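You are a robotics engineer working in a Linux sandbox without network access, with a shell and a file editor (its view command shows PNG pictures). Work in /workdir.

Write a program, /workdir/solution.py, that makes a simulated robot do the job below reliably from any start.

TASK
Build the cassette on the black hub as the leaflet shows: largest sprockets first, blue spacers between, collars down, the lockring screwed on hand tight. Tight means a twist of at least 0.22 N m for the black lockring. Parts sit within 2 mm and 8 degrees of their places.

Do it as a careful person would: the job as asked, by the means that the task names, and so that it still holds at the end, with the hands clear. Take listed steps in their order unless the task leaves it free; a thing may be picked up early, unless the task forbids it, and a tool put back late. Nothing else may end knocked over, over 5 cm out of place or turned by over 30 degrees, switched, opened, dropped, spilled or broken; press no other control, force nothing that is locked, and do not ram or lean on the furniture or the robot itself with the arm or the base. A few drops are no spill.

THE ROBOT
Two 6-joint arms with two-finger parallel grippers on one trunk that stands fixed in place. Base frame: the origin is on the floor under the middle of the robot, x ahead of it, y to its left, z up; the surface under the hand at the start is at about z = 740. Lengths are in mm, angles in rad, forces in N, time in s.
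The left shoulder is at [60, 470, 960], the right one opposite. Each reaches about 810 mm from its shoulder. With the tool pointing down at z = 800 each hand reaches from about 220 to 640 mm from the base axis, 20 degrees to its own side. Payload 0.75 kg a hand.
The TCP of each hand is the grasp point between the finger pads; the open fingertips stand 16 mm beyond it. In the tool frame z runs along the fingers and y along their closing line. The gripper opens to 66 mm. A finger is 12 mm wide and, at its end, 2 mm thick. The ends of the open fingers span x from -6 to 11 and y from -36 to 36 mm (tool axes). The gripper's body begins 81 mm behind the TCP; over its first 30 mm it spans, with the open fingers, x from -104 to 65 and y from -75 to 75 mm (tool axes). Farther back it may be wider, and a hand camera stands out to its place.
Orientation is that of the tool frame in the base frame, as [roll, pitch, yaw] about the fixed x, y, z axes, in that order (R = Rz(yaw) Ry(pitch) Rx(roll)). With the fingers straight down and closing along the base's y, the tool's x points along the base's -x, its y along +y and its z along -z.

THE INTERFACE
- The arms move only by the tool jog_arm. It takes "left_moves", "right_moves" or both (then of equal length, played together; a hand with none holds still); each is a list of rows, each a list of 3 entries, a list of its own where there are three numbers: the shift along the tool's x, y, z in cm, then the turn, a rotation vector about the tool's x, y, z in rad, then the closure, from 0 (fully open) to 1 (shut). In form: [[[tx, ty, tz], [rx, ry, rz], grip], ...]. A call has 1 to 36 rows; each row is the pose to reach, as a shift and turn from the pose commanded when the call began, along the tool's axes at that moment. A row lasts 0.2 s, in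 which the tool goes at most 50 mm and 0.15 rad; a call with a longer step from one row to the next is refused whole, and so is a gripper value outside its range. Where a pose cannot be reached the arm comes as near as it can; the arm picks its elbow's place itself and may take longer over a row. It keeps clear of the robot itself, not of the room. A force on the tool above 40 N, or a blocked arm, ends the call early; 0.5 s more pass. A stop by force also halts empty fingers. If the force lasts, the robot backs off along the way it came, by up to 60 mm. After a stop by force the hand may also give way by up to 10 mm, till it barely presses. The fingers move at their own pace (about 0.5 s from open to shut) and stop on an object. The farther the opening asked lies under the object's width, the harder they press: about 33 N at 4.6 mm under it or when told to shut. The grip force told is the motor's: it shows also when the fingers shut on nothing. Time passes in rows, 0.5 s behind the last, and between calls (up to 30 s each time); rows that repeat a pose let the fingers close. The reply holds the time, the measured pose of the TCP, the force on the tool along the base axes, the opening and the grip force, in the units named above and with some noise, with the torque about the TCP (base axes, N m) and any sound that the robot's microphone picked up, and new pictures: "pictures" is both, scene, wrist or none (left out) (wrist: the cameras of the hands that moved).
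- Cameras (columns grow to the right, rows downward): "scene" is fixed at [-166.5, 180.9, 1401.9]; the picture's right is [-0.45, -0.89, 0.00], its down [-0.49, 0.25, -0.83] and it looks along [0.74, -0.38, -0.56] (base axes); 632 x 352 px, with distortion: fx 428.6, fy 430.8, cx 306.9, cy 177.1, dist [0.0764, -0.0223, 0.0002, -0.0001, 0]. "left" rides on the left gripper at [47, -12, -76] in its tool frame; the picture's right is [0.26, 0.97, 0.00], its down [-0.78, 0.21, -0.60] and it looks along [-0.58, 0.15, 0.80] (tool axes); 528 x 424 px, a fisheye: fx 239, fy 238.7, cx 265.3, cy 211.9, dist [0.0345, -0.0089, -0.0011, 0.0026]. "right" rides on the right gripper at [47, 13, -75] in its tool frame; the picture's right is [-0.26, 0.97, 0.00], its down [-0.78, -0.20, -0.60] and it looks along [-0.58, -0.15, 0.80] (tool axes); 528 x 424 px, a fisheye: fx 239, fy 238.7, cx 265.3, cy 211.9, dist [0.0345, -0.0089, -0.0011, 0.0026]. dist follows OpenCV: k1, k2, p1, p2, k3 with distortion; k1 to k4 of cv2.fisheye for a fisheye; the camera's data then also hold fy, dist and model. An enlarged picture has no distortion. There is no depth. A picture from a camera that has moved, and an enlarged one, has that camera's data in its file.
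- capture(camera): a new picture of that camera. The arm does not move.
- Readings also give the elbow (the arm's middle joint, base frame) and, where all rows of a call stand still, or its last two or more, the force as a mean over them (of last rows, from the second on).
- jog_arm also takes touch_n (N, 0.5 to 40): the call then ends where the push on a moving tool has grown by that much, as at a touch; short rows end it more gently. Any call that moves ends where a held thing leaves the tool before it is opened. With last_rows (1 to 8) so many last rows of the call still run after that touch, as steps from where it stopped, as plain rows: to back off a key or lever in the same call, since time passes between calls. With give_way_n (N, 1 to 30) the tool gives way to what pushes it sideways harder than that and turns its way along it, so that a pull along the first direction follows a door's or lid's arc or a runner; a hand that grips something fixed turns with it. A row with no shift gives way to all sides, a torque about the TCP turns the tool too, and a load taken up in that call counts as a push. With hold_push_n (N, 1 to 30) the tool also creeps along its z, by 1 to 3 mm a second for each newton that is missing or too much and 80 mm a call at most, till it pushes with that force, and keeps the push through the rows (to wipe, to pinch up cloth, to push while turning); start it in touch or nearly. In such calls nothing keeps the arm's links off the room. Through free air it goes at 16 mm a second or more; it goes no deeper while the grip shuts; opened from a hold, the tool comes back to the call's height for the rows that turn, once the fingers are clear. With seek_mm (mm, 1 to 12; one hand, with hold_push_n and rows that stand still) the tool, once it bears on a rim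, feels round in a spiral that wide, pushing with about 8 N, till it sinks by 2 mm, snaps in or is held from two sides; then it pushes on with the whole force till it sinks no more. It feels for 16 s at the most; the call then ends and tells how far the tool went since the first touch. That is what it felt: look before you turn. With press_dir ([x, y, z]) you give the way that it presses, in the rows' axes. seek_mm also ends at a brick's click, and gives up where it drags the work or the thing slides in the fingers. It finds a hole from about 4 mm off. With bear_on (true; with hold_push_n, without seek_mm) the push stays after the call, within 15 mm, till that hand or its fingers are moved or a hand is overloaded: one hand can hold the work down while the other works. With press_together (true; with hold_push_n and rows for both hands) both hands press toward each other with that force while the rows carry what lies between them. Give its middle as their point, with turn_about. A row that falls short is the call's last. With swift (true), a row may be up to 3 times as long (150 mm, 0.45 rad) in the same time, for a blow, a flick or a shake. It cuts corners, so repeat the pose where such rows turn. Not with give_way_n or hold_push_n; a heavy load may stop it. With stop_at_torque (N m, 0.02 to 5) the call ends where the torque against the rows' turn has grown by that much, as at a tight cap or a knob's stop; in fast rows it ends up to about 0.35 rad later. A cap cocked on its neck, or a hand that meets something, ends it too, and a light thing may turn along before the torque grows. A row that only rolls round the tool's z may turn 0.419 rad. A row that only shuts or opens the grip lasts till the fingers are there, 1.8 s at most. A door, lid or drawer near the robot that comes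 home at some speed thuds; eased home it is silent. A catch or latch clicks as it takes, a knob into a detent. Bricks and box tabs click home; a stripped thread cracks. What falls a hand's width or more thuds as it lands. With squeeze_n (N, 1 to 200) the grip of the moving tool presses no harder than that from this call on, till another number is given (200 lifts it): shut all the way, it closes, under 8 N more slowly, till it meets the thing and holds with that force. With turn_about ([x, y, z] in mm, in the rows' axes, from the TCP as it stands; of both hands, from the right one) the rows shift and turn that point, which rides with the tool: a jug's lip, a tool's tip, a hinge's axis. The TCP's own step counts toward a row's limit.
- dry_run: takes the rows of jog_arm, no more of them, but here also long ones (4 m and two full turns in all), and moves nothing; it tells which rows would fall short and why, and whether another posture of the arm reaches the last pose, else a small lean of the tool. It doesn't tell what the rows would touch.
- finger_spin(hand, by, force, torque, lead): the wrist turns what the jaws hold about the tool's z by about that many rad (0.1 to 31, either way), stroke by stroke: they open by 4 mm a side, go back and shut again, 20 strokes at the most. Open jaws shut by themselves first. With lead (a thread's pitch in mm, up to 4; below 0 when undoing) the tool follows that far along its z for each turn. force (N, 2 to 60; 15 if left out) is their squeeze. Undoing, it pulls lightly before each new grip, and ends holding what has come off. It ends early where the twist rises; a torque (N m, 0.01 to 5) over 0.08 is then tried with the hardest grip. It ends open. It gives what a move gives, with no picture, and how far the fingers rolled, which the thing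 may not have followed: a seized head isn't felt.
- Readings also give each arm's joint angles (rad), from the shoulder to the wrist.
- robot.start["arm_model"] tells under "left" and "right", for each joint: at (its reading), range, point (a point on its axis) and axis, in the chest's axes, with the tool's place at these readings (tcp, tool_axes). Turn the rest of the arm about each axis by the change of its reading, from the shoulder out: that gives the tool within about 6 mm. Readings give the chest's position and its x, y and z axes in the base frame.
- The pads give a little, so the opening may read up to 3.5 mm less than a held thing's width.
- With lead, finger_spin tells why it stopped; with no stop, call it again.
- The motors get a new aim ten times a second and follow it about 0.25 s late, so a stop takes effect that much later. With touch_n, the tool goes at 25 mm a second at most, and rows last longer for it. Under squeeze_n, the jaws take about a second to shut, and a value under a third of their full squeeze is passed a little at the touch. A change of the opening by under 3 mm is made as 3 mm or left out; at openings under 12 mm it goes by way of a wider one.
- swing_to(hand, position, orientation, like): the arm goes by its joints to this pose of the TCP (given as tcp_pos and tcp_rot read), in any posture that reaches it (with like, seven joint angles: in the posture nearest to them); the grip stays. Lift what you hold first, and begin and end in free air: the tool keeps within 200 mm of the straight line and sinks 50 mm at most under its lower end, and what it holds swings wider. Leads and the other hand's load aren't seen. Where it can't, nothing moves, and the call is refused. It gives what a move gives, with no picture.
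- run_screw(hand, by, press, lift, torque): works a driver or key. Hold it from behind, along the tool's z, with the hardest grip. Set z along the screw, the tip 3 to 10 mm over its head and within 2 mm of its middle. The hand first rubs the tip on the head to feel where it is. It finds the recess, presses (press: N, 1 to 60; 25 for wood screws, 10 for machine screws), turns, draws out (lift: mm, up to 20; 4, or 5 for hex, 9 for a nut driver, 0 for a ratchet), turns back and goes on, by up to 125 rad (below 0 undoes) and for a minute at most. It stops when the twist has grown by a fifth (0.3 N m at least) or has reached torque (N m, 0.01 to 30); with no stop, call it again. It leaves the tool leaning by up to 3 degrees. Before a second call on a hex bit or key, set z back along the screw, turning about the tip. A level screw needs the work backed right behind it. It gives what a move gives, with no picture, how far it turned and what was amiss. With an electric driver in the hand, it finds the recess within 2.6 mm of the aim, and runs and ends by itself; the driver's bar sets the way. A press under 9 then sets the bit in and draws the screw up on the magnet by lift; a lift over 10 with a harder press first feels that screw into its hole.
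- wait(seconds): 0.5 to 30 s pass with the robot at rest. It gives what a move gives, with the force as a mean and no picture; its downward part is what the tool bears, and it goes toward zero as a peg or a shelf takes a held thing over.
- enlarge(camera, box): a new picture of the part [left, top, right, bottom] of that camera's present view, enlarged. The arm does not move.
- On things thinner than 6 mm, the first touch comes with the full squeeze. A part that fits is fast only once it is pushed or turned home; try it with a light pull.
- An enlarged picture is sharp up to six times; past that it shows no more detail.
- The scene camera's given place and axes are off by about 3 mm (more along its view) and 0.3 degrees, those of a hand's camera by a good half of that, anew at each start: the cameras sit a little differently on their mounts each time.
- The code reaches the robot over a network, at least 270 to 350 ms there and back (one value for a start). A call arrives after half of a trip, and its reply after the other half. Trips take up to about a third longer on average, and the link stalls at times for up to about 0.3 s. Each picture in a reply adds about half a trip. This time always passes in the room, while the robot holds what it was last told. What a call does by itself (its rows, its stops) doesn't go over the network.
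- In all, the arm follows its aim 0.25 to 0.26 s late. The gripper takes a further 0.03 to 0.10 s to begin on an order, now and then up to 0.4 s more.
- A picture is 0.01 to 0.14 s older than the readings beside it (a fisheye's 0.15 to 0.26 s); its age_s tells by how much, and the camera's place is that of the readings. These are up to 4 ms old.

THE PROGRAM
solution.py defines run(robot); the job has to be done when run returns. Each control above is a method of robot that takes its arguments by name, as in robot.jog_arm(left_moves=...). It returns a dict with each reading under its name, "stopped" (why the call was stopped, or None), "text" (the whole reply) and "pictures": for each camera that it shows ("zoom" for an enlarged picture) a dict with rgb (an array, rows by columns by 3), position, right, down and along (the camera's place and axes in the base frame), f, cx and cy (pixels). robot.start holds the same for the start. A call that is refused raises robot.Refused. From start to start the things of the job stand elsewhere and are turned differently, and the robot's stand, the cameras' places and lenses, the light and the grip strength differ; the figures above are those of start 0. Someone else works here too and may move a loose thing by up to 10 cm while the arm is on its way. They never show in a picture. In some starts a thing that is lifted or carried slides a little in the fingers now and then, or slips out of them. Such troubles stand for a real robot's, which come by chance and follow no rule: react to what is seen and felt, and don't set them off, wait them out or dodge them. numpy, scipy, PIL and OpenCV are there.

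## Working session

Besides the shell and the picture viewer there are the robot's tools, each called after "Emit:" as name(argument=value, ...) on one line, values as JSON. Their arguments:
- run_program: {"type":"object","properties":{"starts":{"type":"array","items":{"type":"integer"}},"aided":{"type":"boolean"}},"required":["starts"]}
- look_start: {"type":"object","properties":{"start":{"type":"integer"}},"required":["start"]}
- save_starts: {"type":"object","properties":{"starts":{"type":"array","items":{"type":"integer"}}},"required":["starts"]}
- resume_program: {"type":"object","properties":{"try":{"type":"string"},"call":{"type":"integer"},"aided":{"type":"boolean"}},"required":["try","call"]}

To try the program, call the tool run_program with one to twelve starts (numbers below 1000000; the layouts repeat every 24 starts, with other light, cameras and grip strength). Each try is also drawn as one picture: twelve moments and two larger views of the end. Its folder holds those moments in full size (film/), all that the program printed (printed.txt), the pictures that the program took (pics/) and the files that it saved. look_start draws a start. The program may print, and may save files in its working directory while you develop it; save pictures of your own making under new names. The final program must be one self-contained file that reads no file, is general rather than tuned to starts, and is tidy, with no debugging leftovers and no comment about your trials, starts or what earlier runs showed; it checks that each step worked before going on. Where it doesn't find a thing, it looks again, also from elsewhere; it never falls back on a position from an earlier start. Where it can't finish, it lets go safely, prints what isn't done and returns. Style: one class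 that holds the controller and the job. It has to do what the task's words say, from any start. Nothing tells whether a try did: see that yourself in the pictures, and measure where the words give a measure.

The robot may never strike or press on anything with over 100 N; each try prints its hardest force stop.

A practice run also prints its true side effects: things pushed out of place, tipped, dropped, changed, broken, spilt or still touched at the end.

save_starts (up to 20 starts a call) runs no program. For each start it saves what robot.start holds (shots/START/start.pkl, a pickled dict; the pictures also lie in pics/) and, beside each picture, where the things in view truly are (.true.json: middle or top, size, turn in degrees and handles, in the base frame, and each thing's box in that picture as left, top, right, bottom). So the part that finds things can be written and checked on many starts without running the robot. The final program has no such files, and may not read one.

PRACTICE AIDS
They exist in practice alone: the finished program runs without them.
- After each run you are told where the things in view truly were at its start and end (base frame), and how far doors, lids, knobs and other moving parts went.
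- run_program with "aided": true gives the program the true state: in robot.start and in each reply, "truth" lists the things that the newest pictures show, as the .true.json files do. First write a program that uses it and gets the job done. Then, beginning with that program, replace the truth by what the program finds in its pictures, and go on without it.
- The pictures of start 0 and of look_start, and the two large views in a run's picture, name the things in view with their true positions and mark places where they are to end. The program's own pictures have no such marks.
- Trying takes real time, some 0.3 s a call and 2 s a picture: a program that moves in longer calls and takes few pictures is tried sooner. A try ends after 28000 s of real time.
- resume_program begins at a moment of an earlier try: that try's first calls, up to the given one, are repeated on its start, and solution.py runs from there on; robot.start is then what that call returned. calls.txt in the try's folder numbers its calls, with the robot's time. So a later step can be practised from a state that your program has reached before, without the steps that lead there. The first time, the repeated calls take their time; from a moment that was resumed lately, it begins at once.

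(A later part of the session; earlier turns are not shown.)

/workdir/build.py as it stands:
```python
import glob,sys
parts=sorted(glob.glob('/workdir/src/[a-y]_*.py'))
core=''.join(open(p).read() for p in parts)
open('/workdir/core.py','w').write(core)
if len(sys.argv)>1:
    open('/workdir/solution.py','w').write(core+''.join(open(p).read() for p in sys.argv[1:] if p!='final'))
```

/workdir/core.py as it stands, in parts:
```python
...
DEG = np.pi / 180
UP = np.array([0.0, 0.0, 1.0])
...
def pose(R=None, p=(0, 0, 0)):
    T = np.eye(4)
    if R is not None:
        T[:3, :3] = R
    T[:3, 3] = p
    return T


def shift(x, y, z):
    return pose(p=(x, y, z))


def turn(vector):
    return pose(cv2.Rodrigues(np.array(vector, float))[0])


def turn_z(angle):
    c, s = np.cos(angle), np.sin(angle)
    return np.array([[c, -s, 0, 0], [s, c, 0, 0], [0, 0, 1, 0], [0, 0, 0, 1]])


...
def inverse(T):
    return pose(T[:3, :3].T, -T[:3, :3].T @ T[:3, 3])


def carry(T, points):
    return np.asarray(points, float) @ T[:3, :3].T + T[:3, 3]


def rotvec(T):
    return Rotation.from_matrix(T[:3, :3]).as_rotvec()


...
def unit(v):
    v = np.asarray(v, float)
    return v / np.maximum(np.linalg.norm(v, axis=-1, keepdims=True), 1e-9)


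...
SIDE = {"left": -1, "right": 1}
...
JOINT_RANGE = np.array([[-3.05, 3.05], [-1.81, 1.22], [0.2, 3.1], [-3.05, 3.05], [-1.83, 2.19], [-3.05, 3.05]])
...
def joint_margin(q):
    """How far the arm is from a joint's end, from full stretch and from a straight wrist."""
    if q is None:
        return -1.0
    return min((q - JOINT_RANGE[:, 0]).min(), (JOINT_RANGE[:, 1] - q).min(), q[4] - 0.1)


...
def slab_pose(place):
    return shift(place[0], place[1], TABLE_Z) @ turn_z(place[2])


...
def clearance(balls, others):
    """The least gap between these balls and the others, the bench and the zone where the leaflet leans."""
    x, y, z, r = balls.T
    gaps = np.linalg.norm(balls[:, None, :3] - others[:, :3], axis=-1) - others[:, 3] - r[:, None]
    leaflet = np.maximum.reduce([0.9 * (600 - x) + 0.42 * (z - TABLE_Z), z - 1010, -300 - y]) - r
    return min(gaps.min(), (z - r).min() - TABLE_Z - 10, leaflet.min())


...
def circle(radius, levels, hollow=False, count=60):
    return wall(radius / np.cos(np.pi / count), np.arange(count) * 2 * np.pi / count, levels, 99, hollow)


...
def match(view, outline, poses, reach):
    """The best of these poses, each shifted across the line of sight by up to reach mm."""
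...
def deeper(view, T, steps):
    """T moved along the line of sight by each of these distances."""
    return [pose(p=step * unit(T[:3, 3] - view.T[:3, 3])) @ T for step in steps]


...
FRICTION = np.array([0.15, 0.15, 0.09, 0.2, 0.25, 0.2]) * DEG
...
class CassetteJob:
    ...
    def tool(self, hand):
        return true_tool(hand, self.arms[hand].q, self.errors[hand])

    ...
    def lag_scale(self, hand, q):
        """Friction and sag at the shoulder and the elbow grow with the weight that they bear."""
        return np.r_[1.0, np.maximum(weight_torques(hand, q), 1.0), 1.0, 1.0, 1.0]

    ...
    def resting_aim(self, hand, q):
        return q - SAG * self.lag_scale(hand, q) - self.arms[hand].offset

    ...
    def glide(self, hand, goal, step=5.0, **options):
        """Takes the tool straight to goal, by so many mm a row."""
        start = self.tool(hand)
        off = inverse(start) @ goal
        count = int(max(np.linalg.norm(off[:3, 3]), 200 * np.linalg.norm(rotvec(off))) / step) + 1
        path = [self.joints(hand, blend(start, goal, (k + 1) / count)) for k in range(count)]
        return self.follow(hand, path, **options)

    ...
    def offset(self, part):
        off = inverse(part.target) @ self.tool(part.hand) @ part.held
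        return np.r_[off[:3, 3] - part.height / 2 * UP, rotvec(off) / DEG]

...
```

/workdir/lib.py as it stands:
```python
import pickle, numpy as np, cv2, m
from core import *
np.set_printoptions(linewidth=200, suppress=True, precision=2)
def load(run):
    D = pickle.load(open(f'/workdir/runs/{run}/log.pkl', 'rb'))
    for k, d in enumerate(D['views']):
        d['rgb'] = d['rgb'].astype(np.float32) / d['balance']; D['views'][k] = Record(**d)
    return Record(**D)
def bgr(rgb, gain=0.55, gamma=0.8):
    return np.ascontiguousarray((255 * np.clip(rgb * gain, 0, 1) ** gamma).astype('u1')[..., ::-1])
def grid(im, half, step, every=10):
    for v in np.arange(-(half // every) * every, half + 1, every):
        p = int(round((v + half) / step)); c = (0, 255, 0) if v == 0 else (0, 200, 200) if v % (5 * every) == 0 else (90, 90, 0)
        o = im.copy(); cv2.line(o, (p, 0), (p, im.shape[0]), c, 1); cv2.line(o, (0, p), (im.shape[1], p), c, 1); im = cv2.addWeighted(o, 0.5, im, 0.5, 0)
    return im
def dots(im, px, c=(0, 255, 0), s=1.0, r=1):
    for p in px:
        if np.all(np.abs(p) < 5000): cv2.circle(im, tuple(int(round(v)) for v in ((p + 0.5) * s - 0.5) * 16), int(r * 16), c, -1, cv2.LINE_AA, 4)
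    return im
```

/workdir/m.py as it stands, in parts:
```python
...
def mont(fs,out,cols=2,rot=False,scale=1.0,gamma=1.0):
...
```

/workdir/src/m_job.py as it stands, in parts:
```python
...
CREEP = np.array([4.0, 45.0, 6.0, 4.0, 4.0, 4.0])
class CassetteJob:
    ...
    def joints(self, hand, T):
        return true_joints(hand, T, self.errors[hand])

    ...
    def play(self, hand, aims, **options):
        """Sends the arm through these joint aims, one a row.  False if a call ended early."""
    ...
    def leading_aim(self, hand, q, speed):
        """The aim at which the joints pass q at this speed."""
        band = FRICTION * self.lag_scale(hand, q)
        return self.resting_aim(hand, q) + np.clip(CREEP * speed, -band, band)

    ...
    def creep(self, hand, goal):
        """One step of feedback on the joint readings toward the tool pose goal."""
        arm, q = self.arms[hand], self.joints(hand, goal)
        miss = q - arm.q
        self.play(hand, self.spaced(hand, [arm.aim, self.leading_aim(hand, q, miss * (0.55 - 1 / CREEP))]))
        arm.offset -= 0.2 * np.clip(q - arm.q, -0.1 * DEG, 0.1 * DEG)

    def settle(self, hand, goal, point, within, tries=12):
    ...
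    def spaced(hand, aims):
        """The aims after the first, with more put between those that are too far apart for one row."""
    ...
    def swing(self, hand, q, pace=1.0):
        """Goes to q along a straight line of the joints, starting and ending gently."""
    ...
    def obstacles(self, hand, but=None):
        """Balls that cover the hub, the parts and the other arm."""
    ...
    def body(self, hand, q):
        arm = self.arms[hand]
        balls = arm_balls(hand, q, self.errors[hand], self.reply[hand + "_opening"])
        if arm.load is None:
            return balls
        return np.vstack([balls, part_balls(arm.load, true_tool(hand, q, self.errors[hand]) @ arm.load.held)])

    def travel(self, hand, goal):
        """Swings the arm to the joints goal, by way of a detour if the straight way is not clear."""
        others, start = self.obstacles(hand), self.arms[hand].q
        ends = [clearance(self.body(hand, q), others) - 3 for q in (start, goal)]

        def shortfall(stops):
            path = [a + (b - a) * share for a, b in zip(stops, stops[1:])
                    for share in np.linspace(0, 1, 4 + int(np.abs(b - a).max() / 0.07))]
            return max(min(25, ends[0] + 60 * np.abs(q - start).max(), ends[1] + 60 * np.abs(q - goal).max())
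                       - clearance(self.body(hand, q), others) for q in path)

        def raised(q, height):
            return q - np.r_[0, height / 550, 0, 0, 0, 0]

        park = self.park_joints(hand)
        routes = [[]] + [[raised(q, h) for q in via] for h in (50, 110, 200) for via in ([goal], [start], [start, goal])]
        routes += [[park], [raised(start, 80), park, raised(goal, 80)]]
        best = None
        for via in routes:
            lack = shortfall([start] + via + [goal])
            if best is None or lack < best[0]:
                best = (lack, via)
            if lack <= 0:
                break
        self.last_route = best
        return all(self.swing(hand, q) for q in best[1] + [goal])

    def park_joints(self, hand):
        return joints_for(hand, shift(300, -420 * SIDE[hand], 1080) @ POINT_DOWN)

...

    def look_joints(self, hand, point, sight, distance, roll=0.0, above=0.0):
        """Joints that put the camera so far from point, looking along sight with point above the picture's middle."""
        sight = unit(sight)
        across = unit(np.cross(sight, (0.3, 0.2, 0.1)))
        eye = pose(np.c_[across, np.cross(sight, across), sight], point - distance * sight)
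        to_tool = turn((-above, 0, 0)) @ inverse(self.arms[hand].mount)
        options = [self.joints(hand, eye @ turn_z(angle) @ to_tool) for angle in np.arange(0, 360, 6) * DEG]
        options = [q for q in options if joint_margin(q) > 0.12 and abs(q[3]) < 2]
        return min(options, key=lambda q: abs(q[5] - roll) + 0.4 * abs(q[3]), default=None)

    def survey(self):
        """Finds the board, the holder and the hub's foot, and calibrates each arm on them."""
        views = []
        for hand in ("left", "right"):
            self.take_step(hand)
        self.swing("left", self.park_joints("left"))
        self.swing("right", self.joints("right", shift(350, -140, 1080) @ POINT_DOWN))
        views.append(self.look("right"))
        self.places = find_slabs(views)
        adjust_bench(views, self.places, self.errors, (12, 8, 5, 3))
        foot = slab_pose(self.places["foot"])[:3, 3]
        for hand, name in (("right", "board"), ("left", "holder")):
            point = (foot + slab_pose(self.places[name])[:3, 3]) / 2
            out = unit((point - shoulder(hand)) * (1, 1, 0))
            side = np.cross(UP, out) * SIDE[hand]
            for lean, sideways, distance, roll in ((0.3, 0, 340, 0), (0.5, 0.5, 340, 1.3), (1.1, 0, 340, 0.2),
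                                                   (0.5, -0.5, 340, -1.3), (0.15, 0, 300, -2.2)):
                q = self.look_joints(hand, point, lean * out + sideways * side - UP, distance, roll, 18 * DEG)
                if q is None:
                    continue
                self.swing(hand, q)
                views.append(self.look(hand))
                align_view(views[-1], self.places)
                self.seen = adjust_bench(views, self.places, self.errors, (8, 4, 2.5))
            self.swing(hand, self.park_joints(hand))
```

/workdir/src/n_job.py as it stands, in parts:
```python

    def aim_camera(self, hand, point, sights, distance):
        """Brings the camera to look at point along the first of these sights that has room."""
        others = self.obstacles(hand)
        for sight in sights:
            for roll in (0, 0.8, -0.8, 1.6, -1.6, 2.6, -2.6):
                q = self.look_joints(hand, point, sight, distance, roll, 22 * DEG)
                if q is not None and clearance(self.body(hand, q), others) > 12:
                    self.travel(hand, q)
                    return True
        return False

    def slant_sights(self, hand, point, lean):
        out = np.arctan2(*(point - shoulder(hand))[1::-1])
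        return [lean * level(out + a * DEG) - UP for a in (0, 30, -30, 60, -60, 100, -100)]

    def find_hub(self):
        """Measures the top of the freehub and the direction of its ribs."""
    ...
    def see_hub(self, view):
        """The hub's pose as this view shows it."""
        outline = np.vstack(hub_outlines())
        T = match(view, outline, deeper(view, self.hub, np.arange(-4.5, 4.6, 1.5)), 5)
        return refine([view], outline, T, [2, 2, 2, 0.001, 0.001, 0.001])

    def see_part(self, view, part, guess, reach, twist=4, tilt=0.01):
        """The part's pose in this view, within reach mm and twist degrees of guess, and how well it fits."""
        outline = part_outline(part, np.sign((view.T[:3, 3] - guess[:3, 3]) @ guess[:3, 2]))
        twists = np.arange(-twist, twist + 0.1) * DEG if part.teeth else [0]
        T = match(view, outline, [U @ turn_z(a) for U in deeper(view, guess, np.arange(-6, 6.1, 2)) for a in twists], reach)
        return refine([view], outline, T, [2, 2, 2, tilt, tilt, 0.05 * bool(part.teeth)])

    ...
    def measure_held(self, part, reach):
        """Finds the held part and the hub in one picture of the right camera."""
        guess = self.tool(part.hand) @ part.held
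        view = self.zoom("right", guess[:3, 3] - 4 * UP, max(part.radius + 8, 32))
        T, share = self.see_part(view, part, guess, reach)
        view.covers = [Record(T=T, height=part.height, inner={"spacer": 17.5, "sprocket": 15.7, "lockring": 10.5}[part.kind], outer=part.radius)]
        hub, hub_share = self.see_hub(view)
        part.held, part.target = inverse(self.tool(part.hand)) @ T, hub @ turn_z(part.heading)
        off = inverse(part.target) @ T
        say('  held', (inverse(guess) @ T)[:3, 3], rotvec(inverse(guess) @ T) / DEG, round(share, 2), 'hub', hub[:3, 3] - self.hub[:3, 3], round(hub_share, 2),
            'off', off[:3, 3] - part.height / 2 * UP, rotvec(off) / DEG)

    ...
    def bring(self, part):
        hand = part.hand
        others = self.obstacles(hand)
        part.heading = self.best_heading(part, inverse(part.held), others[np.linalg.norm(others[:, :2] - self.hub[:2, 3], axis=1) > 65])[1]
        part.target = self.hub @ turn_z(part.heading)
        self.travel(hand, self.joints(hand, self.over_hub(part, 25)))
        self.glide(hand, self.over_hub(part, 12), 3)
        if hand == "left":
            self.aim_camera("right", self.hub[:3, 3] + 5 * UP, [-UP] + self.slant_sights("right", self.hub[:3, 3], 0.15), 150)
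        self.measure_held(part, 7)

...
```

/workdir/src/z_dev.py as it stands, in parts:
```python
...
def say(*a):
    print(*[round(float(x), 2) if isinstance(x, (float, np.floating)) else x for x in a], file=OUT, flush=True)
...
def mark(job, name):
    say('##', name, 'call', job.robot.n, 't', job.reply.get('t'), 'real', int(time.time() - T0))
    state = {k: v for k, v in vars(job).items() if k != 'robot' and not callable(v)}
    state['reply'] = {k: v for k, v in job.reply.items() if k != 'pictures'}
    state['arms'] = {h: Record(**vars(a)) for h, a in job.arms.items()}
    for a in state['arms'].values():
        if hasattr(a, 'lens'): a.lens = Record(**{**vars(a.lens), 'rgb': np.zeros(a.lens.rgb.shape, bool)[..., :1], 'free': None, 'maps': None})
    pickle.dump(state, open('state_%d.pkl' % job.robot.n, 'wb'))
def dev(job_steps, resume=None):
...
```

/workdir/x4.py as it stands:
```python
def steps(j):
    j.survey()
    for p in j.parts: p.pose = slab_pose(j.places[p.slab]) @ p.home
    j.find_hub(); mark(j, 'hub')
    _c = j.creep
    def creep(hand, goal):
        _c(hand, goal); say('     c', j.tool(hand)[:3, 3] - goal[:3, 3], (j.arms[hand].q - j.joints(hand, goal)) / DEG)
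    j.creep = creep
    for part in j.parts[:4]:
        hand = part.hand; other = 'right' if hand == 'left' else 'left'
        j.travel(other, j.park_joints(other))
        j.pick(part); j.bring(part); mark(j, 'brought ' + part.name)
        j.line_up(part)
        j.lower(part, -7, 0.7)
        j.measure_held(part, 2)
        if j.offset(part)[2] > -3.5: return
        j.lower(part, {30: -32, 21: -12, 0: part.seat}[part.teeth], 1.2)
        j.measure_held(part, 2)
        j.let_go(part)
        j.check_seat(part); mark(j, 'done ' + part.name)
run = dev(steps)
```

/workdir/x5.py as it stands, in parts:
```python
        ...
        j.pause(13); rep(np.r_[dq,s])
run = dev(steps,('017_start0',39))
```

```bash
cd /workdir && cat runs/019_start0/dev.txt | cut -c1-200; cat runs/019_start0/printed.txt
```

```text
start l [-0.01  0.    0.18  0.29 -0.15 -0.05] [ 0.07  0.29 -2.25] r [-0.03  0.   -0.5   0.1   0.47 -0.26] [0.32 0.11 2.59]
[0.7 0.  0.  0.  0. ] l [ 0.    0.    0.04  0.25 -0.14 -0.05] [-0.03 -0.06 -1.17] r [ 0.    0.   -0.3   0.01  0.16 -0.14] [0.54 0.35 1.66]
[0.7 0.3 0.  0.  0. ] l [ 0.03  0.   -0.05  0.08  0.03 -0.16] [-0.18 -0.08  0.2 ] r [-0.01  0.   -0.07  0.09 -0.05 -0.18] [0.32 0.36 0.42]
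[0.7 0.6 0.  0.  0. ] l [ 0.04  0.   -0.19  0.22 -0.03 -0.36] [-0.14 -0.35  0.7 ] r [-0.04  0.    0.44  0.13 -0.43 -0.22] [-0.26 -0.1  -2.29]
[0.7 0.6 0.4 0.  0. ] l [ 0.    0.   -0.17  0.3  -0.14 -0.25] [ 0.17 -0.29  0.19] r [-0.1   0.    0.1   0.22 -0.12 -0.27] [ 0.08 -0.21 -0.54]
[0.7 0.6 0.4 0.  0.3] l [ 0.03  0.    0.13  0.34 -0.22 -0.19] [-0.3  -0.2  -2.17] r [-0.01  0.   -0.6  -0.04  0.38  0.07] [1.08 0.23 3.3 ]
[0.7 2.  0.  0.  0. ] l [ 0.13  0.   -0.04  0.49  0.11 -0.34] [-0.94 -0.05 -0.8 ] r [ 0.02  0.   -0.02  0.13 -0.19 -0.17] [0.37 0.89 0.23]
[0.7 0.  0.  0.  0. ] l [-0.02  0.   -0.13  0.49 -0.   -0.29] [ 0.53  0.55 -0.31] r [-0.04  0.   -0.33 -0.02  0.18 -0.26] [ 0.83 -0.13  1.84]
[0.7 0.  2.  0.  0. ] l [ 0.    0.   -0.32  0.4  -0.2  -0.39] [ 0.29 -0.54  0.89] r [-0.18  0.   -0.18  0.16  0.21 -0.47] [ 0.5  -1.2   0.87]
[0.7 0.  0.  0.  0. ] l [-0.03  0.    0.06  0.3  -0.12 -0.05] [ 0.34  0.33 -1.34] r [ 0.03  0.    0.26 -0.02 -0.11  0.11] [-0.69 -0.05 -1.46]
[-0.7  0.   0.   0.   0. ] l [-0.02  0.   -0.45  0.49 -0.21 -0.4 ] [ 0.6  -0.52  1.56] r [ 0.01  0.   -0.13  0.02  0.07  0.08] [0.15 0.29 0.7 ]
[-0.7  0.3  0.   0.   0. ] l [-0.05  0.   -0.18  0.35 -0.17 -0.08] [ 0.64 -0.01  0.1 ] r [ 0.08  0.   -0.8  -0.13  0.63  0.15] [0.74 0.74 4.29]
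[-0.7  0.6  0.   0.   0. ] l [-0.04  0.    0.16  0.31 -0.15 -0.02] [ 0.37  0.48 -2.12] r [ 0.06  0.   -0.32 -0.12  0.28  0.04] [0.19 0.32 1.71]
[-0.7  0.6  0.4  0.   0. ] l [-0.04  0.    0.12  0.17 -0.18  0.05] [ 0.32  0.19 -1.6 ] r [-0.01  0.   -0.09 -0.    0.16  0.02] [-0.1  -0.22  0.44]
[-0.7  0.6  0.4  0.   0.3] l [-0.03  0.    0.04  0.43 -0.17 -0.17] [ 0.39  0.33 -1.62] r [-0.01  0.   -0.22  0.02  0.29 -0.16] [-0.09 -0.1   1.1 ]
[-0.7  2.   0.   0.   0. ] l [ 0.07  0.   -0.01  0.39 -0.06 -0.17] [-0.49 -0.17 -1.06] r [ 0.1   0.   -0.34 -0.17  0.43  0.09] [-0.3   0.36  1.74]
[-0.7  0.   0.   0.   0. ] l [-0.01  0.    0.15  0.18 -0.12  0.09] [ 0.05  0.21 -1.72] r [ 0.    0.    0.11 -0.   -0.12  0.04] [-0.03  0.03 -0.54]
[-0.7  0.   2.   0.   0. ] l [ 0.02  0.   -0.19  0.42 -0.21 -0.11] [ 0.03 -0.49 -0.07] r [ 0.08  0.   -0.2   0.01  0.02  0.02] [0.36 1.01 1.2 ]
[-0.7  0.   0.   0.   0. ] l [-0.05  0.    0.02  0.39 -0.25 -0.19] [ 0.54  0.18 -1.53] r [ 0.09  0.   -0.44 -0.01  0.15  0.02] [0.74 1.27 2.48]
[1.5 0.  0.  0.  0. ] l [-0.04  0.   -0.03  0.19 -0.22  0.11] [ 0.38 -0.16 -0.6 ] r [ 0.03  0.    0.59  0.08 -0.48 -0.02] [-0.9   0.23 -3.18]
[1.5 0.3 0.  0.  0. ] l [-0.02  0.   -0.03  0.   -0.2   0.35] [ 0.09 -0.48 -0.11] r [ 0.11  0.    0.23  0.03 -0.15  0.04] [-0.82  0.89 -1.24]
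[1.5 0.6 0.  0.  0. ] l [-0.02  0.   -0.01  0.09 -0.26 -0.01] [ 0.08 -0.5  -0.63] r [-0.01  0.    0.31  0.2  -0.11 -0.05] [-1.02  0.14 -1.79]
[1.5 0.6 0.4 0.  0. ] l [-0.01  0.   -0.19  0.06 -0.26 -0.12] [ 0.03 -0.94  0.75] r [-0.07  0.   -0.37  0.21  0.34 -0.19] [0.3  0.1  1.94]
[1.5 0.6 0.4 0.  0.3] l [-0.06  0.   -0.09  0.33 -0.31 -0.11] [ 0.65 -0.17 -0.75] r [-0.08  0.    0.56  0.06 -0.45  0.16] [-0.39 -0.83 -2.99]
[1.5 2.  0.  0.  0. ] l [ 0.12  0.   -0.96  0.77  0.03 -0.66] [-0.11 -1.17  4.91] r [-0.03  0.    0.29  0.07 -0.33 -0.08] [-0.02 -0.04 -1.5 ]
[1.5 0.  0.  0.  0. ] l [-0.03  0.   -0.64  0.26 -0.01 -0.4 ] [ 0.82 -0.42  3.83] r [-0.    0.    0.    0.01 -0.09 -0.15] [0.28 0.11 0.06]
[1.5 0.  2.  0.  0. ] l [ 0.05  0.   -0.38  0.34  0.06 -0.1 ] [-0.05 -0.35  1.91] r [-0.08  0.   -0.03  0.06  0.   -0.28] [ 0.34 -0.51  0.15]
[1.5 0.  0.  0.  0. ] l [-0.03  0.   -0.51  0.48 -0.   -0.41] [0.87 0.05 2.39] r [ 0.12  0.   -0.01  0.01 -0.1  -0.08] [-0.12  1.24  0.15]
```

```bash
cd /workdir && python3 - <<'E'
s=open('src/m_job.py').read()
s=s.replace('''        self.play(hand, self.spaced(hand, [arm.aim, self.leading_aim(hand, q, miss * (0.55 - 1 / CREEP))]))
        arm.offset -= 0.2 * np.clip(q - arm.q, -0.1 * DEG, 0.1 * DEG)
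''','''        aim = self.leading_aim(hand, q, miss * (0.55 - 1 / CREEP))
        self.play(hand, self.spaced(hand, [arm.aim, aim - np.r_[0, np.copysign(0.5 * DEG, miss[1]), 0, 0, 0, 0], aim]))
        arm.offset -= 0.25 * np.clip(q - arm.q, -0.15 * DEG, 0.15 * DEG)
''')
a=s.index('    def travel('); b=s.index('    def park_joints')
s=s[:a]+'''    def route(self, hand, goal):
        """The shortest way to the joints goal that keeps clear of things: its stops, and the room it lacks."""
        others, start = self.obstacles(hand), self.arms[hand].q
        ends = [clearance(self.body(hand, q), others) - 3 for q in (start, goal)]

        def shortfall(stops, limit):
            path = [a + (b - a) * share for a, b in zip(stops, stops[1:])
                    for share in np.linspace(0, 1, 4 + int(np.abs(b - a).max() / 0.07))]
            lack = 0.0
            for q in self.random.permutation(path):
                wanted = min(22, ends[0] + 50 * np.abs(q - start).max(), ends[1] + 50 * np.abs(q - goal).max())
                lack = max(lack, wanted - clearance(self.body(hand, q), others))
                if lack > limit:
                    break
            return lack

        def clear_of(q, up, back):
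            return np.clip(q + np.r_[0, -(up + back) / 550, back / 350, 0, 0, 0], *(JOINT_RANGE + (0.1, -0.1)).T)

        moves = [(up, back) for up in (40, 90, 150, 230) for back in (0, 80, 180)]
        middle, park = (start + goal) / 2, self.park_joints(hand)
        vias = [[clear_of(q, *move) for q in via] for move in moves
                for via in ([goal], [start], [middle], [start, goal], [start, middle, goal])]
        vias += [[], [park], [clear_of(start, 80, 0), park, clear_of(goal, 80, 0)]]
        ways = sorted(([start] + via + [goal] for via in vias),
                      key=lambda stops: (0.3 + np.abs(np.diff(stops, axis=0) * (3, 3, 2, 1, 1, 1)).max(1)).sum())
        best = (ways[0], np.inf)
        for stops in ways:
            lack = shortfall(stops, best[1])
            if lack < best[1]:
                best = (stops, lack)
            if lack <= 0:
                break
        return best[0][1:], best[1]

    def travel(self, hand, goal):
        stops, lack = self.route(hand, goal)
        if lack > 0: say('  route lacks', hand, lack, len(stops))
        return all(self.swing(hand, q) for q in stops)

'''+s[b:]
open('src/m_job.py','w').write(s)

s=open('src/n_job.py').read()
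a=s.index('    def aim_camera('); b=s.index('    def slant_sights')
s=s[:a]+'''    def aim_camera(self, hand, point, sights, distance):
        """Brings the camera to look at point along one of these sights, the earlier ones preferred."""
        others, now, options = self.obstacles(hand), self.arms[hand].q, []
        for k, sight in enumerate(sights):
            for q in self.camera_joints(hand, point, sight, distance, 22 * DEG, 15):
                room = clearance(self.body(hand, q), others)
                if joint_margin(q) > 0.2 and room > 15:
                    options.append((min(joint_margin(q), 0.55) + min(room, 35) / 100 - 0.3 * k / len(sights)
                                    - 0.06 * np.abs(q - now).max(), q))
        if options:
            self.travel(hand, max(options, key=lambda option: option[0])[1])
        return bool(options)

'''+s[b:]
s=s.replace('''        T = match(view, outline, deeper(view, self.hub, np.arange(-4.5, 4.6, 1.5)), 5)''','''        T = match(view, outline, deeper(view, self.hub, np.arange(-6, 6.1, 2)), 9)''')
s=s.replace("for U in deeper(view, guess, np.arange(-6, 6.1, 2)) for a in twists], reach)","for U in deeper(view, guess, np.arange(-(reach // 2), reach // 2 + 0.1) * 2) for a in twists], reach)")
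s=s.replace("        self.measure_held(part, 7)","        self.measure_held(part, 15)")
s=s.replace("max(part.radius + 8, 32))\n        T, share = self.see_part(view, part, guess, reach)","max(part.radius + 5 + reach / 2, 32))\n        T, share = self.see_part(view, part, guess, reach)")
open('src/n_job.py','w').write(s)

s=open('src/m_job.py').read()
a=s.index('    def look_joints('); b=s.index('    def survey')
s=s[:a]+'''    def camera_joints(self, hand, point, sight, distance, above, step):
        """All joints that put the camera so far from point, looking along sight with point above the picture's middle."""
        sight = unit(sight)
        across = unit(np.cross(sight, (0.3, 0.2, 0.1)))
        eye = pose(np.c_[across, np.cross(sight, across), sight], point - distance * sight)
        to_tool = turn((-above, 0, 0)) @ inverse(self.arms[hand].mount)
        options = [self.joints(hand, eye @ turn_z(angle) @ to_tool) for angle in np.arange(0, 360, step) * DEG]
        return [q for q in options if joint_margin(q) > 0.12 and abs(q[3]) < 2]

'''+s[b:]
s=s.replace('''                q = self.look_joints(hand, point, lean * out + sideways * side - UP, distance, roll, 18 * DEG)
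                if q is None:
                    continue
                self.swing(hand, q)
''','''                options = self.camera_joints(hand, point, lean * out + sideways * side - UP, distance, 18 * DEG, 6)
                if not options:
                    continue
                self.swing(hand, min(options, key=lambda q: abs(q[5] - roll) + 0.4 * abs(q[3])))
''')
open('src/m_job.py','w').write(s)
s=open('x4.py').read()
s=s.replace('''    j.survey()
    for p in j.parts: p.pose = slab_pose(j.places[p.slab]) @ p.home
    j.find_hub(); mark(j, 'hub')
''','').replace("dev(steps)","dev(steps,('017_start0',39))")
open('x4.py','w').write(s)
E
python3 build.py src/z_dev.py x4.py && python3 -c "import solution"
```

```text
(no output)
```

Emit:
resume_program(try="017_start0", call=39)

```text
start 0: the program ran to its end; ended at 202 s after 54 calls; force stops 0; side effects: cs t30 is still touched; picture: runs/020_start0/film.png
truly, at the start (base frame, mm): sprocket cluster middle [429.0, 17.0, 812.0], turned 105.0 degrees; blue spacer middle [427.0, -197.0, 763.0], turned -98.0 degrees; twenty-one-tooth sprocket middle [405.0, 94.0, 794.0], turned 15.0 degrees; blue spacer middle [404.0, -365.0, 763.0], turned -98.0 degrees; nineteen-tooth sprocket middle [437.0, -21.0, 790.0], turned 15.0 degrees; blue spacer middle [499.0, -292.0, 763.0], turned -98.0 degrees; seventeen-tooth sprocket middle [396.0, 133.0, 786.0], turned 15.0 degrees; fifteen-tooth sprocket middle [418.0, 57.0, 782.0], turned -75.0 degrees; thirteen-tooth sprocket middle [510.0, -208.0, 764.0], turned -98.0 degrees; eleven-tooth sprocket middle [416.0, -281.0, 764.0], turned -98.0 degrees; black lockring middle [488.0, -377.0, 757.0], turned -98.0 degrees; sprocket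 holder middle [418.0, 56.0, 759.0], turned -75.0 degrees; peg board middle [457.0, -287.0, 752.0], turned -98.0 degrees
truly, at the end (base frame, mm): sprocket cluster middle [510.0, -106.0, 903.0], turned -90.0 degrees; blue spacer middle [427.0, -197.0, 763.0], turned -98.0 degrees; twenty-one-tooth sprocket middle [405.0, 95.0, 794.0], turned 15.0 degrees; blue spacer middle [404.0, -365.0, 763.0], turned -98.0 degrees; nineteen-tooth sprocket middle [437.0, -21.0, 790.0], turned 15.0 degrees; blue spacer middle [499.0, -292.0, 763.0], turned -98.0 degrees; seventeen-tooth sprocket middle [395.0, 134.0, 786.0], turned 15.0 degrees; fifteen-tooth sprocket middle [419.0, 57.0, 782.0], turned -162.0 degrees; thirteen-tooth sprocket middle [510.0, -208.0, 764.0], turned -98.0 degrees; eleven-tooth sprocket middle [416.0, -281.0, 764.0], turned -98.0 degrees; black lockring middle [488.0, -377.0, 757.0], turned -98.0 degrees; sprocket holder middle [418.0, 57.0, 759.0], turned -75.0 degrees; cassette leaflet middle [743.0, -62.0, 873.0], turned -69.0 degrees; peg board middle [457.0, -287.0, 752.0], turned -98.0 degrees; yellow scrap tray middle [620.0, 290.0, 755.0], turned -90.0 degrees
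```

```bash
cd /workdir && cat runs/020_start0/dev.txt | cut -c1-200; cat runs/020_start0/printed.txt
```

```text
side [0.61 1.32 0.87] [-0.37  0.45  0.78] 0.56
grasp (np.float64(0.19343668512075582), 30)
     c [-0.33  0.28 -1.66] [-0.03  0.14  0.03  0.13  0.   -0.14]
     c [ 0.45  0.31 -0.96] [-0.05  0.21 -0.21  0.01  0.16 -0.17]
     c [ 0.44  0.21 -1.47] [-0.05  0.16 -0.01 -0.   -0.1  -0.02]
     c [-0.84  0.11  1.02] [ 0.07 -0.02 -0.17  0.03  0.41  0.05]
     c [ 0.09  0.32 -0.92] [-0.04 -0.07  0.32  0.   -0.31  0.04]
     c [-0.25 -0.17  0.46] [-0.01  0.07 -0.27  0.18  0.29 -0.14]
gripped 10.2 33.1 [0.94 0.32 0.71]
  held [ 6.03  0.49 -1.98] [-1.26  1.16 -1.29] 0.48 hub [ 0.7  -0.91  0.39] 0.64 off [ 4.48 -2.14  1.89] [-1.69  2.21 -1.33]
## brought sprocket cluster call 64 t 162.3 real 49
     c [-1.21  0.15 -4.37] [ 0.04  0.14  0.23 -0.28 -0.24 -0.02]
     c [ 0.46  0.98 -4.09] [-0.13  0.24  0.03 -0.36 -0.17  0.3 ]
     c [-1.27 -0.57 -2.5 ] [ 0.12  0.13  0.12  0.05 -0.07 -0.26]
     c [-0.09  0.5  -2.5 ] [-0.08  0.13  0.04 -0.36 -0.07  0.31]
     c [-0.12  0.31 -2.41] [-0.05  0.09  0.03 -0.39 -0.21  0.17]
     c [-0.26 -0.11 -1.42] [ 0.02  0.03  0.03 -0.16 -0.22 -0.15]
     c [-0.32 -0.27 -0.9 ] [ 0.03  0.01 -0.   -0.15 -0.19  0.29]
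     c [-0.63 -0.4   0.04] [ 0.04 -0.06  0.03 -0.16 -0.09  0.13]
     c [-1.18 -0.3  -4.5 ] [ 0.05  0.41  0.01 -0.08  0.18  0.02]
     c [-0.44  0.18 -4.97] [ 0.02  0.33  0.06 -0.09 -0.17 -0.17]
     c [ 0.27  0.34 -3.43] [ 0.02  0.28  0.03  0.26 -0.08 -0.12]
     c [-1.76 -0.57 -3.12] [ 0.04  0.2   0.04 -0.5   0.07  0.19]
  held [ 0.17 -0.31 -0.03] [-0.15 -0.19 -0.03] 0.54 hub [ 0.47 -0.95  0.06] 0.7 off [-0.09 -2.59 -0.75] [-0.44  0.3  -0.38]
     c [-0.97  0.67 -1.34] [ 0.02 -0.07  0.39  0.16  0.12 -0.35]
     c [ 0.38 -0.07 -3.5 ] [ 0.03  0.31 -0.1   0.15 -0.22 -0.03]
     c [ 0.11  0.24 -4.11] [-0.05  0.35 -0.09 -0.25 -0.1   0.17]
     c [-0.12  0.43 -3.61] [-0.06  0.26  0.01 -0.25 -0.05  0.17]
     c [-0.13  0.24 -3.03] [-0.04  0.23 -0.01 -0.2  -0.05 -0.06]
     c [ 0.23  0.59 -2.23] [-0.04  0.14  0.07  0.02 -0.03  0.07]
     c [-0.65 -0.53 -0.24] [ 0.11  0.01  0.06  0.21 -0.01 -0.33]
     c [-0.86 -0.71 -0.36] [ 0.11 -0.07  0.05 -0.07 -0.23  0.1 ]
     c [-0.44  0.12 -1.24] [-0.01  0.03  0.07 -0.19 -0.04  0.08]
     c [ 0.36 -0.33 -0.57] [-0.02  0.16 -0.23 -0.15 -0.02  0.27]
     c [ 0.77  0.26 -0.23] [ 0.01  0.03 -0.01  0.31 -0.11 -0.33]
     c [-0.13  0.05 -0.46] [-0.02  0.01  0.01 -0.16 -0.03  0.5 ]
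  lined True [-0.03 -0.2   0.97 -0.4  -0.05 -0.08]
  lowered -7 [ 1.3  -0.07 -0.43  0.51 -0.33 -0.21] [-8.1, 7.5, 4.8] 10.0
  held [ 0.    0.28 -0.12] [ 0.03 -0.02 -0.01] 0.54 hub [ 0.69 -1.07  0.4 ] 0.77 off [ 1.19 -0.02 -0.89] [ 0.54 -0.35 -0.22]
```

```bash
cd /workdir && cat > x6.py <<'E'
def creep(j, hand, goal, gain, clip, dither, g):
    arm, q = j.arms[hand], j.joints(hand, goal)
    before, t0 = arm.q, j.reply['t']; miss = q - before
    band = FRICTION * j.lag_scale(hand, q)
    lead = np.clip(miss * np.r_[gain, 15, [gain] * 4], -band * np.r_[clip, 0.9, [clip] * 4], band * np.r_[clip, 0.9, [clip] * 4])
    aim = j.resting_aim(hand, q) + lead
    d = aim - np.r_[0, np.copysign(0.3 * DEG, miss[1]), 0, 0, 0, 0]
    j.play(hand, j.spaced(hand, [arm.aim] + [d, aim] * dither + [aim] * (dither == 0)))
    share = 1 - np.exp(-(j.reply['t'] - t0) / CREEP)
    arm.offset += g * np.r_[1, 2, 1, 1, 1, 1] * np.clip((arm.q - before) / share - (miss + lead), -band, band)
    DATA.append((hand, dither, miss + lead, arm.q - before, j.reply['t'] - t0, arm.offset.copy()))
DATA = []
def steps(j):
    j.glide('left', shift(0, 0, 20) @ j.tool('left'), 3)
    j.travel('right', np.array([5, 40, 58, -2, 72, -2]) * DEG)
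    for hand, point in (('left', (0, 0, 42)), ('right', (0, 0, 12))):
        goal = j.tool(hand); j.arms[hand].offset *= 0
        for law in ((0.5, 0.5, 1, 0.15), (0, 0.5, 1, 0.1), (0.5, 0.5, 0, 0.15), (0.5, 0.5, 3, 0.15), (1.2, 1, 0, 0.15), (0.5, 0.5, 1, 0.1)):
            goal = shift(*j.random.choice([-1.5, 1.5], 2), -1.5) @ goal; E = []
            for k in range(18):
                creep(j, hand, goal, *law); E.append(np.r_[carry(j.tool(hand), point) - carry(goal, point), rotvec(j.tool(hand) @ inverse(goal))[2] / DEG])
            E = np.array(E)
            say(hand, law, 'rms', np.sqrt((E[5:] ** 2).mean(0)), 'off', j.arms[hand].offset / DEG); say('   lat', np.hypot(E[:, 0], E[:, 1]).round(1)); say('   z  ', E[:, 2].round(1))
    pickle.dump(DATA, open('data.pkl', 'wb'))
run = dev(steps, ('020_start0', 64))
E
python3 build.py src/z_dev.py x6.py; sed -n '1,2p;$p' runs/020_start0/calls.txt
```

```text
1 0.9 s swing_to
2 2.0 s swing_to
93 201.5 s enlarge
```

Emit:
resume_program(try="020_start0", call=64)

```text
start 0: the program ran to its end; ended at 457 s after 219 calls; force stops 0; side effects: cs t30 is still touched; picture: runs/021_start0/film.png
truly, at the start (base frame, mm): sprocket cluster middle [429.0, 17.0, 812.0], turned 105.0 degrees; blue spacer middle [427.0, -197.0, 763.0], turned -98.0 degrees; twenty-one-tooth sprocket middle [405.0, 94.0, 794.0], turned 15.0 degrees; blue spacer middle [404.0, -365.0, 763.0], turned -98.0 degrees; nineteen-tooth sprocket middle [437.0, -21.0, 790.0], turned 15.0 degrees; blue spacer middle [499.0, -292.0, 763.0], turned -98.0 degrees; seventeen-tooth sprocket middle [396.0, 133.0, 786.0], turned 15.0 degrees; fifteen-tooth sprocket middle [418.0, 57.0, 782.0], turned -75.0 degrees; thirteen-tooth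 sprocket middle [510.0, -208.0, 764.0], turned -98.0 degrees; eleven-tooth sprocket middle [416.0, -281.0, 764.0], turned -98.0 degrees; black lockring middle [488.0, -377.0, 757.0], turned -98.0 degrees; sprocket holder middle [418.0, 56.0, 759.0], turned -75.0 degrees; peg board middle [457.0, -287.0, 752.0], turned -98.0 degrees
truly, at the end (base frame, mm): sprocket cluster middle [513.0, -111.0, 903.0], turned -90.0 degrees; blue spacer middle [427.0, -197.0, 763.0], turned -98.0 degrees; twenty-one-tooth sprocket middle [405.0, 95.0, 794.0], turned 15.0 degrees; blue spacer middle [404.0, -365.0, 763.0], turned -98.0 degrees; nineteen-tooth sprocket middle [437.0, -21.0, 790.0], turned 15.0 degrees; blue spacer middle [499.0, -292.0, 763.0], turned -98.0 degrees; seventeen-tooth sprocket middle [395.0, 134.0, 786.0], turned 15.0 degrees; fifteen-tooth sprocket middle [419.0, 57.0, 782.0], turned -162.0 degrees; thirteen-tooth sprocket middle [510.0, -208.0, 764.0], turned -98.0 degrees; eleven-tooth sprocket middle [416.0, -281.0, 764.0], turned -98.0 degrees; black lockring middle [488.0, -377.0, 757.0], turned -98.0 degrees; sprocket holder middle [418.0, 57.0, 759.0], turned -75.0 degrees; cassette leaflet middle [743.0, -62.0, 873.0], turned -69.0 degrees; peg board middle [457.0, -287.0, 752.0], turned -98.0 degrees; yellow scrap tray middle [620.0, 290.0, 755.0], turned -90.0 degrees
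```

```bash
cd /workdir && cat runs/021_start0/dev.txt | cut -c1-200; cat runs/021_start0/printed.txt
```

```text
left (0.5, 0.5, 1, 0.15) rms [0.76 0.18 2.9  0.14] off [ 0.04  0.1   0.21 -0.28 -0.36 -0.03]
   lat [0.8 0.5 0.6 0.6 0.5 0.3 0.4 2.  1.7 0.4 0.4 0.3 0.1 0.3 0.2 0.1 0.1 0.3]
   z   [-8.3 -7.5 -6.5 -6.3 -6.1 -5.6 -3.9 -4.7 -4.1 -3.  -2.5 -1.8 -1.3 -0.8 -0.7 -0.7 -1.  -1.1]
left (0, 0.5, 1, 0.1) rms [0.52 0.2  0.4  0.15] off [ 0.01 -0.05  0.13 -0.32 -0.38 -0.04]
   lat [1.2 0.7 0.6 0.5 0.3 0.2 0.  0.1 0.  0.7 0.3 0.4 0.9 0.4 0.2 0.1 1.1 0.9]
   z   [-5.3 -5.8 -3.3 -1.8 -0.7 -0.6  0.2  0.2  0.2  0.3 -0.2 -0.1  0.6  0.2  0.   0.2 -0.6 -0.8]
left (0.5, 0.5, 0, 0.15) rms [0.51 0.44 1.84 0.11] off [ 0.04  0.    0.33  0.   -0.33 -0.13]
   lat [1.  1.  0.8 0.5 0.4 0.6 0.7 0.6 1.5 0.9 0.6 0.4 0.4 0.6 0.5 0.5 0.3 0.3]
   z   [-6.6 -6.6  0.5  1.3 -3.  -3.3 -1.5 -1.  -2.2 -2.1 -2.6 -2.  -0.7 -0.1 -2.2 -1.7 -1.1 -0.6]
left (0.5, 0.5, 3, 0.15) rms [0.65 0.28 0.73 0.17] off [-0.01  0.38  0.2  -0.16 -0.24 -0.02]
   lat [0.5 1.  0.4 0.8 0.3 0.5 0.2 0.3 2.1 0.2 0.3 0.2 0.8 0.6 0.7 0.4 0.3 0.3]
   z   [-5.7 -3.8 -3.6 -2.9 -1.5 -1.5  0.3  1.2 -0.5  0.6  0.3 -0.8 -1.  -0.5 -0.5 -0.   0.4  0.3]
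left (1.2, 1, 0, 0.15) rms [0.36 0.27 0.88 0.1 ] off [ 0.03  0.42  0.04 -0.24 -0.44  0.04]
   lat [0.7 0.4 0.3 0.4 1.1 0.8 0.6 0.4 0.3 0.2 0.6 0.6 0.3 0.6 0.4 0.2 0.1 0. ]
   z   [-0.4 -0.   0.2  0.1 -0.4  0.3  0.2 -0.1  0.  -0.4 -0.7 -0.4  0.7  1.  -1.2 -1.6 -1.5 -1.1]
left (0.5, 0.5, 1, 0.1) rms [0.51 0.3  1.61 0.1 ] off [ 0.    0.35  0.17 -0.18 -0.35  0.04]
   lat [1.7 1.4 1.5 0.9 0.6 0.5 0.5 0.7 0.6 0.6 0.6 0.9 1.  0.7 0.4 0.3 0.1 0.3]
   z   [-2.9 -2.8 -2.8 -1.8 -0.2  0.5  0.2 -0.3 -2.7 -2.5 -0.3 -0.4 -2.9 -2.9 -1.6 -0.6 -0.2  0.1]
right (0.5, 0.5, 1, 0.15) rms [0.64 0.32 2.92 0.03] off [ 0.01 -0.68  0.12 -0.   -0.08 -0.01]
   lat [1.2 0.5 1.  1.2 1.3 0.5 0.6 0.4 0.6 0.6 0.1 0.8 0.4 0.7 0.6 0.9 1.5 0.7]
   z   [-0.9 -0.9 -1.1 -1.1 -0.6  0.1 -0.3 -1.5  1.5  1.8 -0.2 -7.3 -3.6 -3.1 -2.9 -2.9 -2.5 -1.8]
right (0, 0.5, 1, 0.1) rms [1.02 0.56 2.72 0.04] off [-0.03 -0.16 -0.02  0.02  0.07  0.01]
   lat [2.9 2.1 1.8 2.3 1.9 1.6 1.2 1.9 1.6 1.6 0.8 1.1 1.1 0.6 0.4 0.6 0.5 1. ]
   z   [-9.5 -8.3 -7.8 -6.9 -6.2 -4.9 -4.3 -3.9 -3.3 -2.6 -2.6 -2.2 -1.5 -1.1 -1.4 -1.3 -1.2 -1.2]
right (0.5, 0.5, 0, 0.15) rms [0.83 0.27 3.15 0.02] off [-0.02 -0.38  0.1  -0.   -0.06 -0.05]
   lat [2.2 1.3 1.2 1.  1.1 0.7 0.5 1.6 0.2 0.8 0.8 0.2 0.6 0.8 0.4 0.1 1.9 0.6]
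   z   [-2.9 -2.7  0.2  1.  -2.3  0.4  0.7 -7.  -2.2 -1.6 -1.2 -1.1 -1.  -0.7 -0.8 -1.  -5.8 -5.6]
right (0.5, 0.5, 3, 0.15) rms [0.8  0.3  2.52 0.15] off [ 0.02 -0.48 -0.03 -0.01  0.06  0.03]
   lat [0.5 0.4 0.2 1.6 0.3 0.4 0.7 0.8 0.3 0.2 0.7 1.4 1.5 1.  0.4 0.8 0.3 1.1]
   z   [-0.8  0.3 -0.9 -0.2  0.1  0.5 -0.8 -0.5  0.5  1.5 -1.2 -6.7 -4.  -3.2 -1.5 -0.4 -1.6 -1.1]
right (1.2, 1, 0, 0.15) rms [0.79 0.47 4.08 0.1 ] off [-0.02 -0.37  0.09  0.02  0.02 -0.02]
   lat [1.8 1.  0.7 0.7 0.5 0.8 0.6 0.5 0.2 1.7 0.5 1.1 1.3 0.7 0.6 1.7 0.2 0.1]
   z   [-5.6 -3.9 -0.2  0.2  0.  -0.8 -0.6 -0.3 -0.5 -6.5 -6.2 -6.2 -5.8 -4.1 -3.7 -3.5 -3.1 -3. ]
right (0.5, 0.5, 1, 0.1) rms [0.47 0.49 1.52 0.14] off [ 0.01  0.3   0.04 -0.04  0.03  0.2 ]
   lat [1.6 1.1 1.5 2.  2.3 0.8 0.1 0.6 0.4 0.6 1.1 0.7 0.8 0.5 1.  0.6 0.6 0.3]
   z   [-4.6 -2.  -2.  -6.7 -3.5  0.9 -0.2  0.2  2.4  0.1 -0.2  2.4  3.5  0.9  1.   0.8  1.3  0.8]
```

```bash
cd /workdir && cat > t3.py <<'E'
from lib import *
DATA=pickle.load(open('runs/021_start0/data.pkl','rb'))
ims=[]
for h in SIDE:
    R=[d for d in DATA if d[0]==h]; off=np.array([d[5] for d in R]); off=np.vstack([0*off[0],off[:-1]])
    X=(np.array([d[2] for d in R])-off)/DEG; Y=np.array([d[3] for d in R])/DEG; di=np.array([d[1] for d in R])
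    for k in range(6):
        im=np.full((300,300,3),255,'u1'); sx=[0.4,2,1,1,1,1][k]; sy=[0.2,0.8,0.8,0.8,0.8,0.8][k]
        cv2.line(im,(150,0),(150,300),(200,200,200)); cv2.line(im,(0,150),(300,150),(200,200,200)); cv2.rectangle(im,(0,0),(299,299),(0,0,0))
        for x,y,d in zip(X[:,k],Y[:,k],di): cv2.circle(im,(int(150+150*x/sx),int(150-150*y/sy)),2,[(255,0,0),(0,0,255),0,(0,160,0)][d],-1)
        cv2.putText(im,f'{h} q{k+1} x+-{sx} y+-{sy}',(4,14),0,0.45,(0,0,0)); ims.append(im)
m.mont(ims,'v/m.png',6)
E
python3 t3.py
```

```text
(no output)
```

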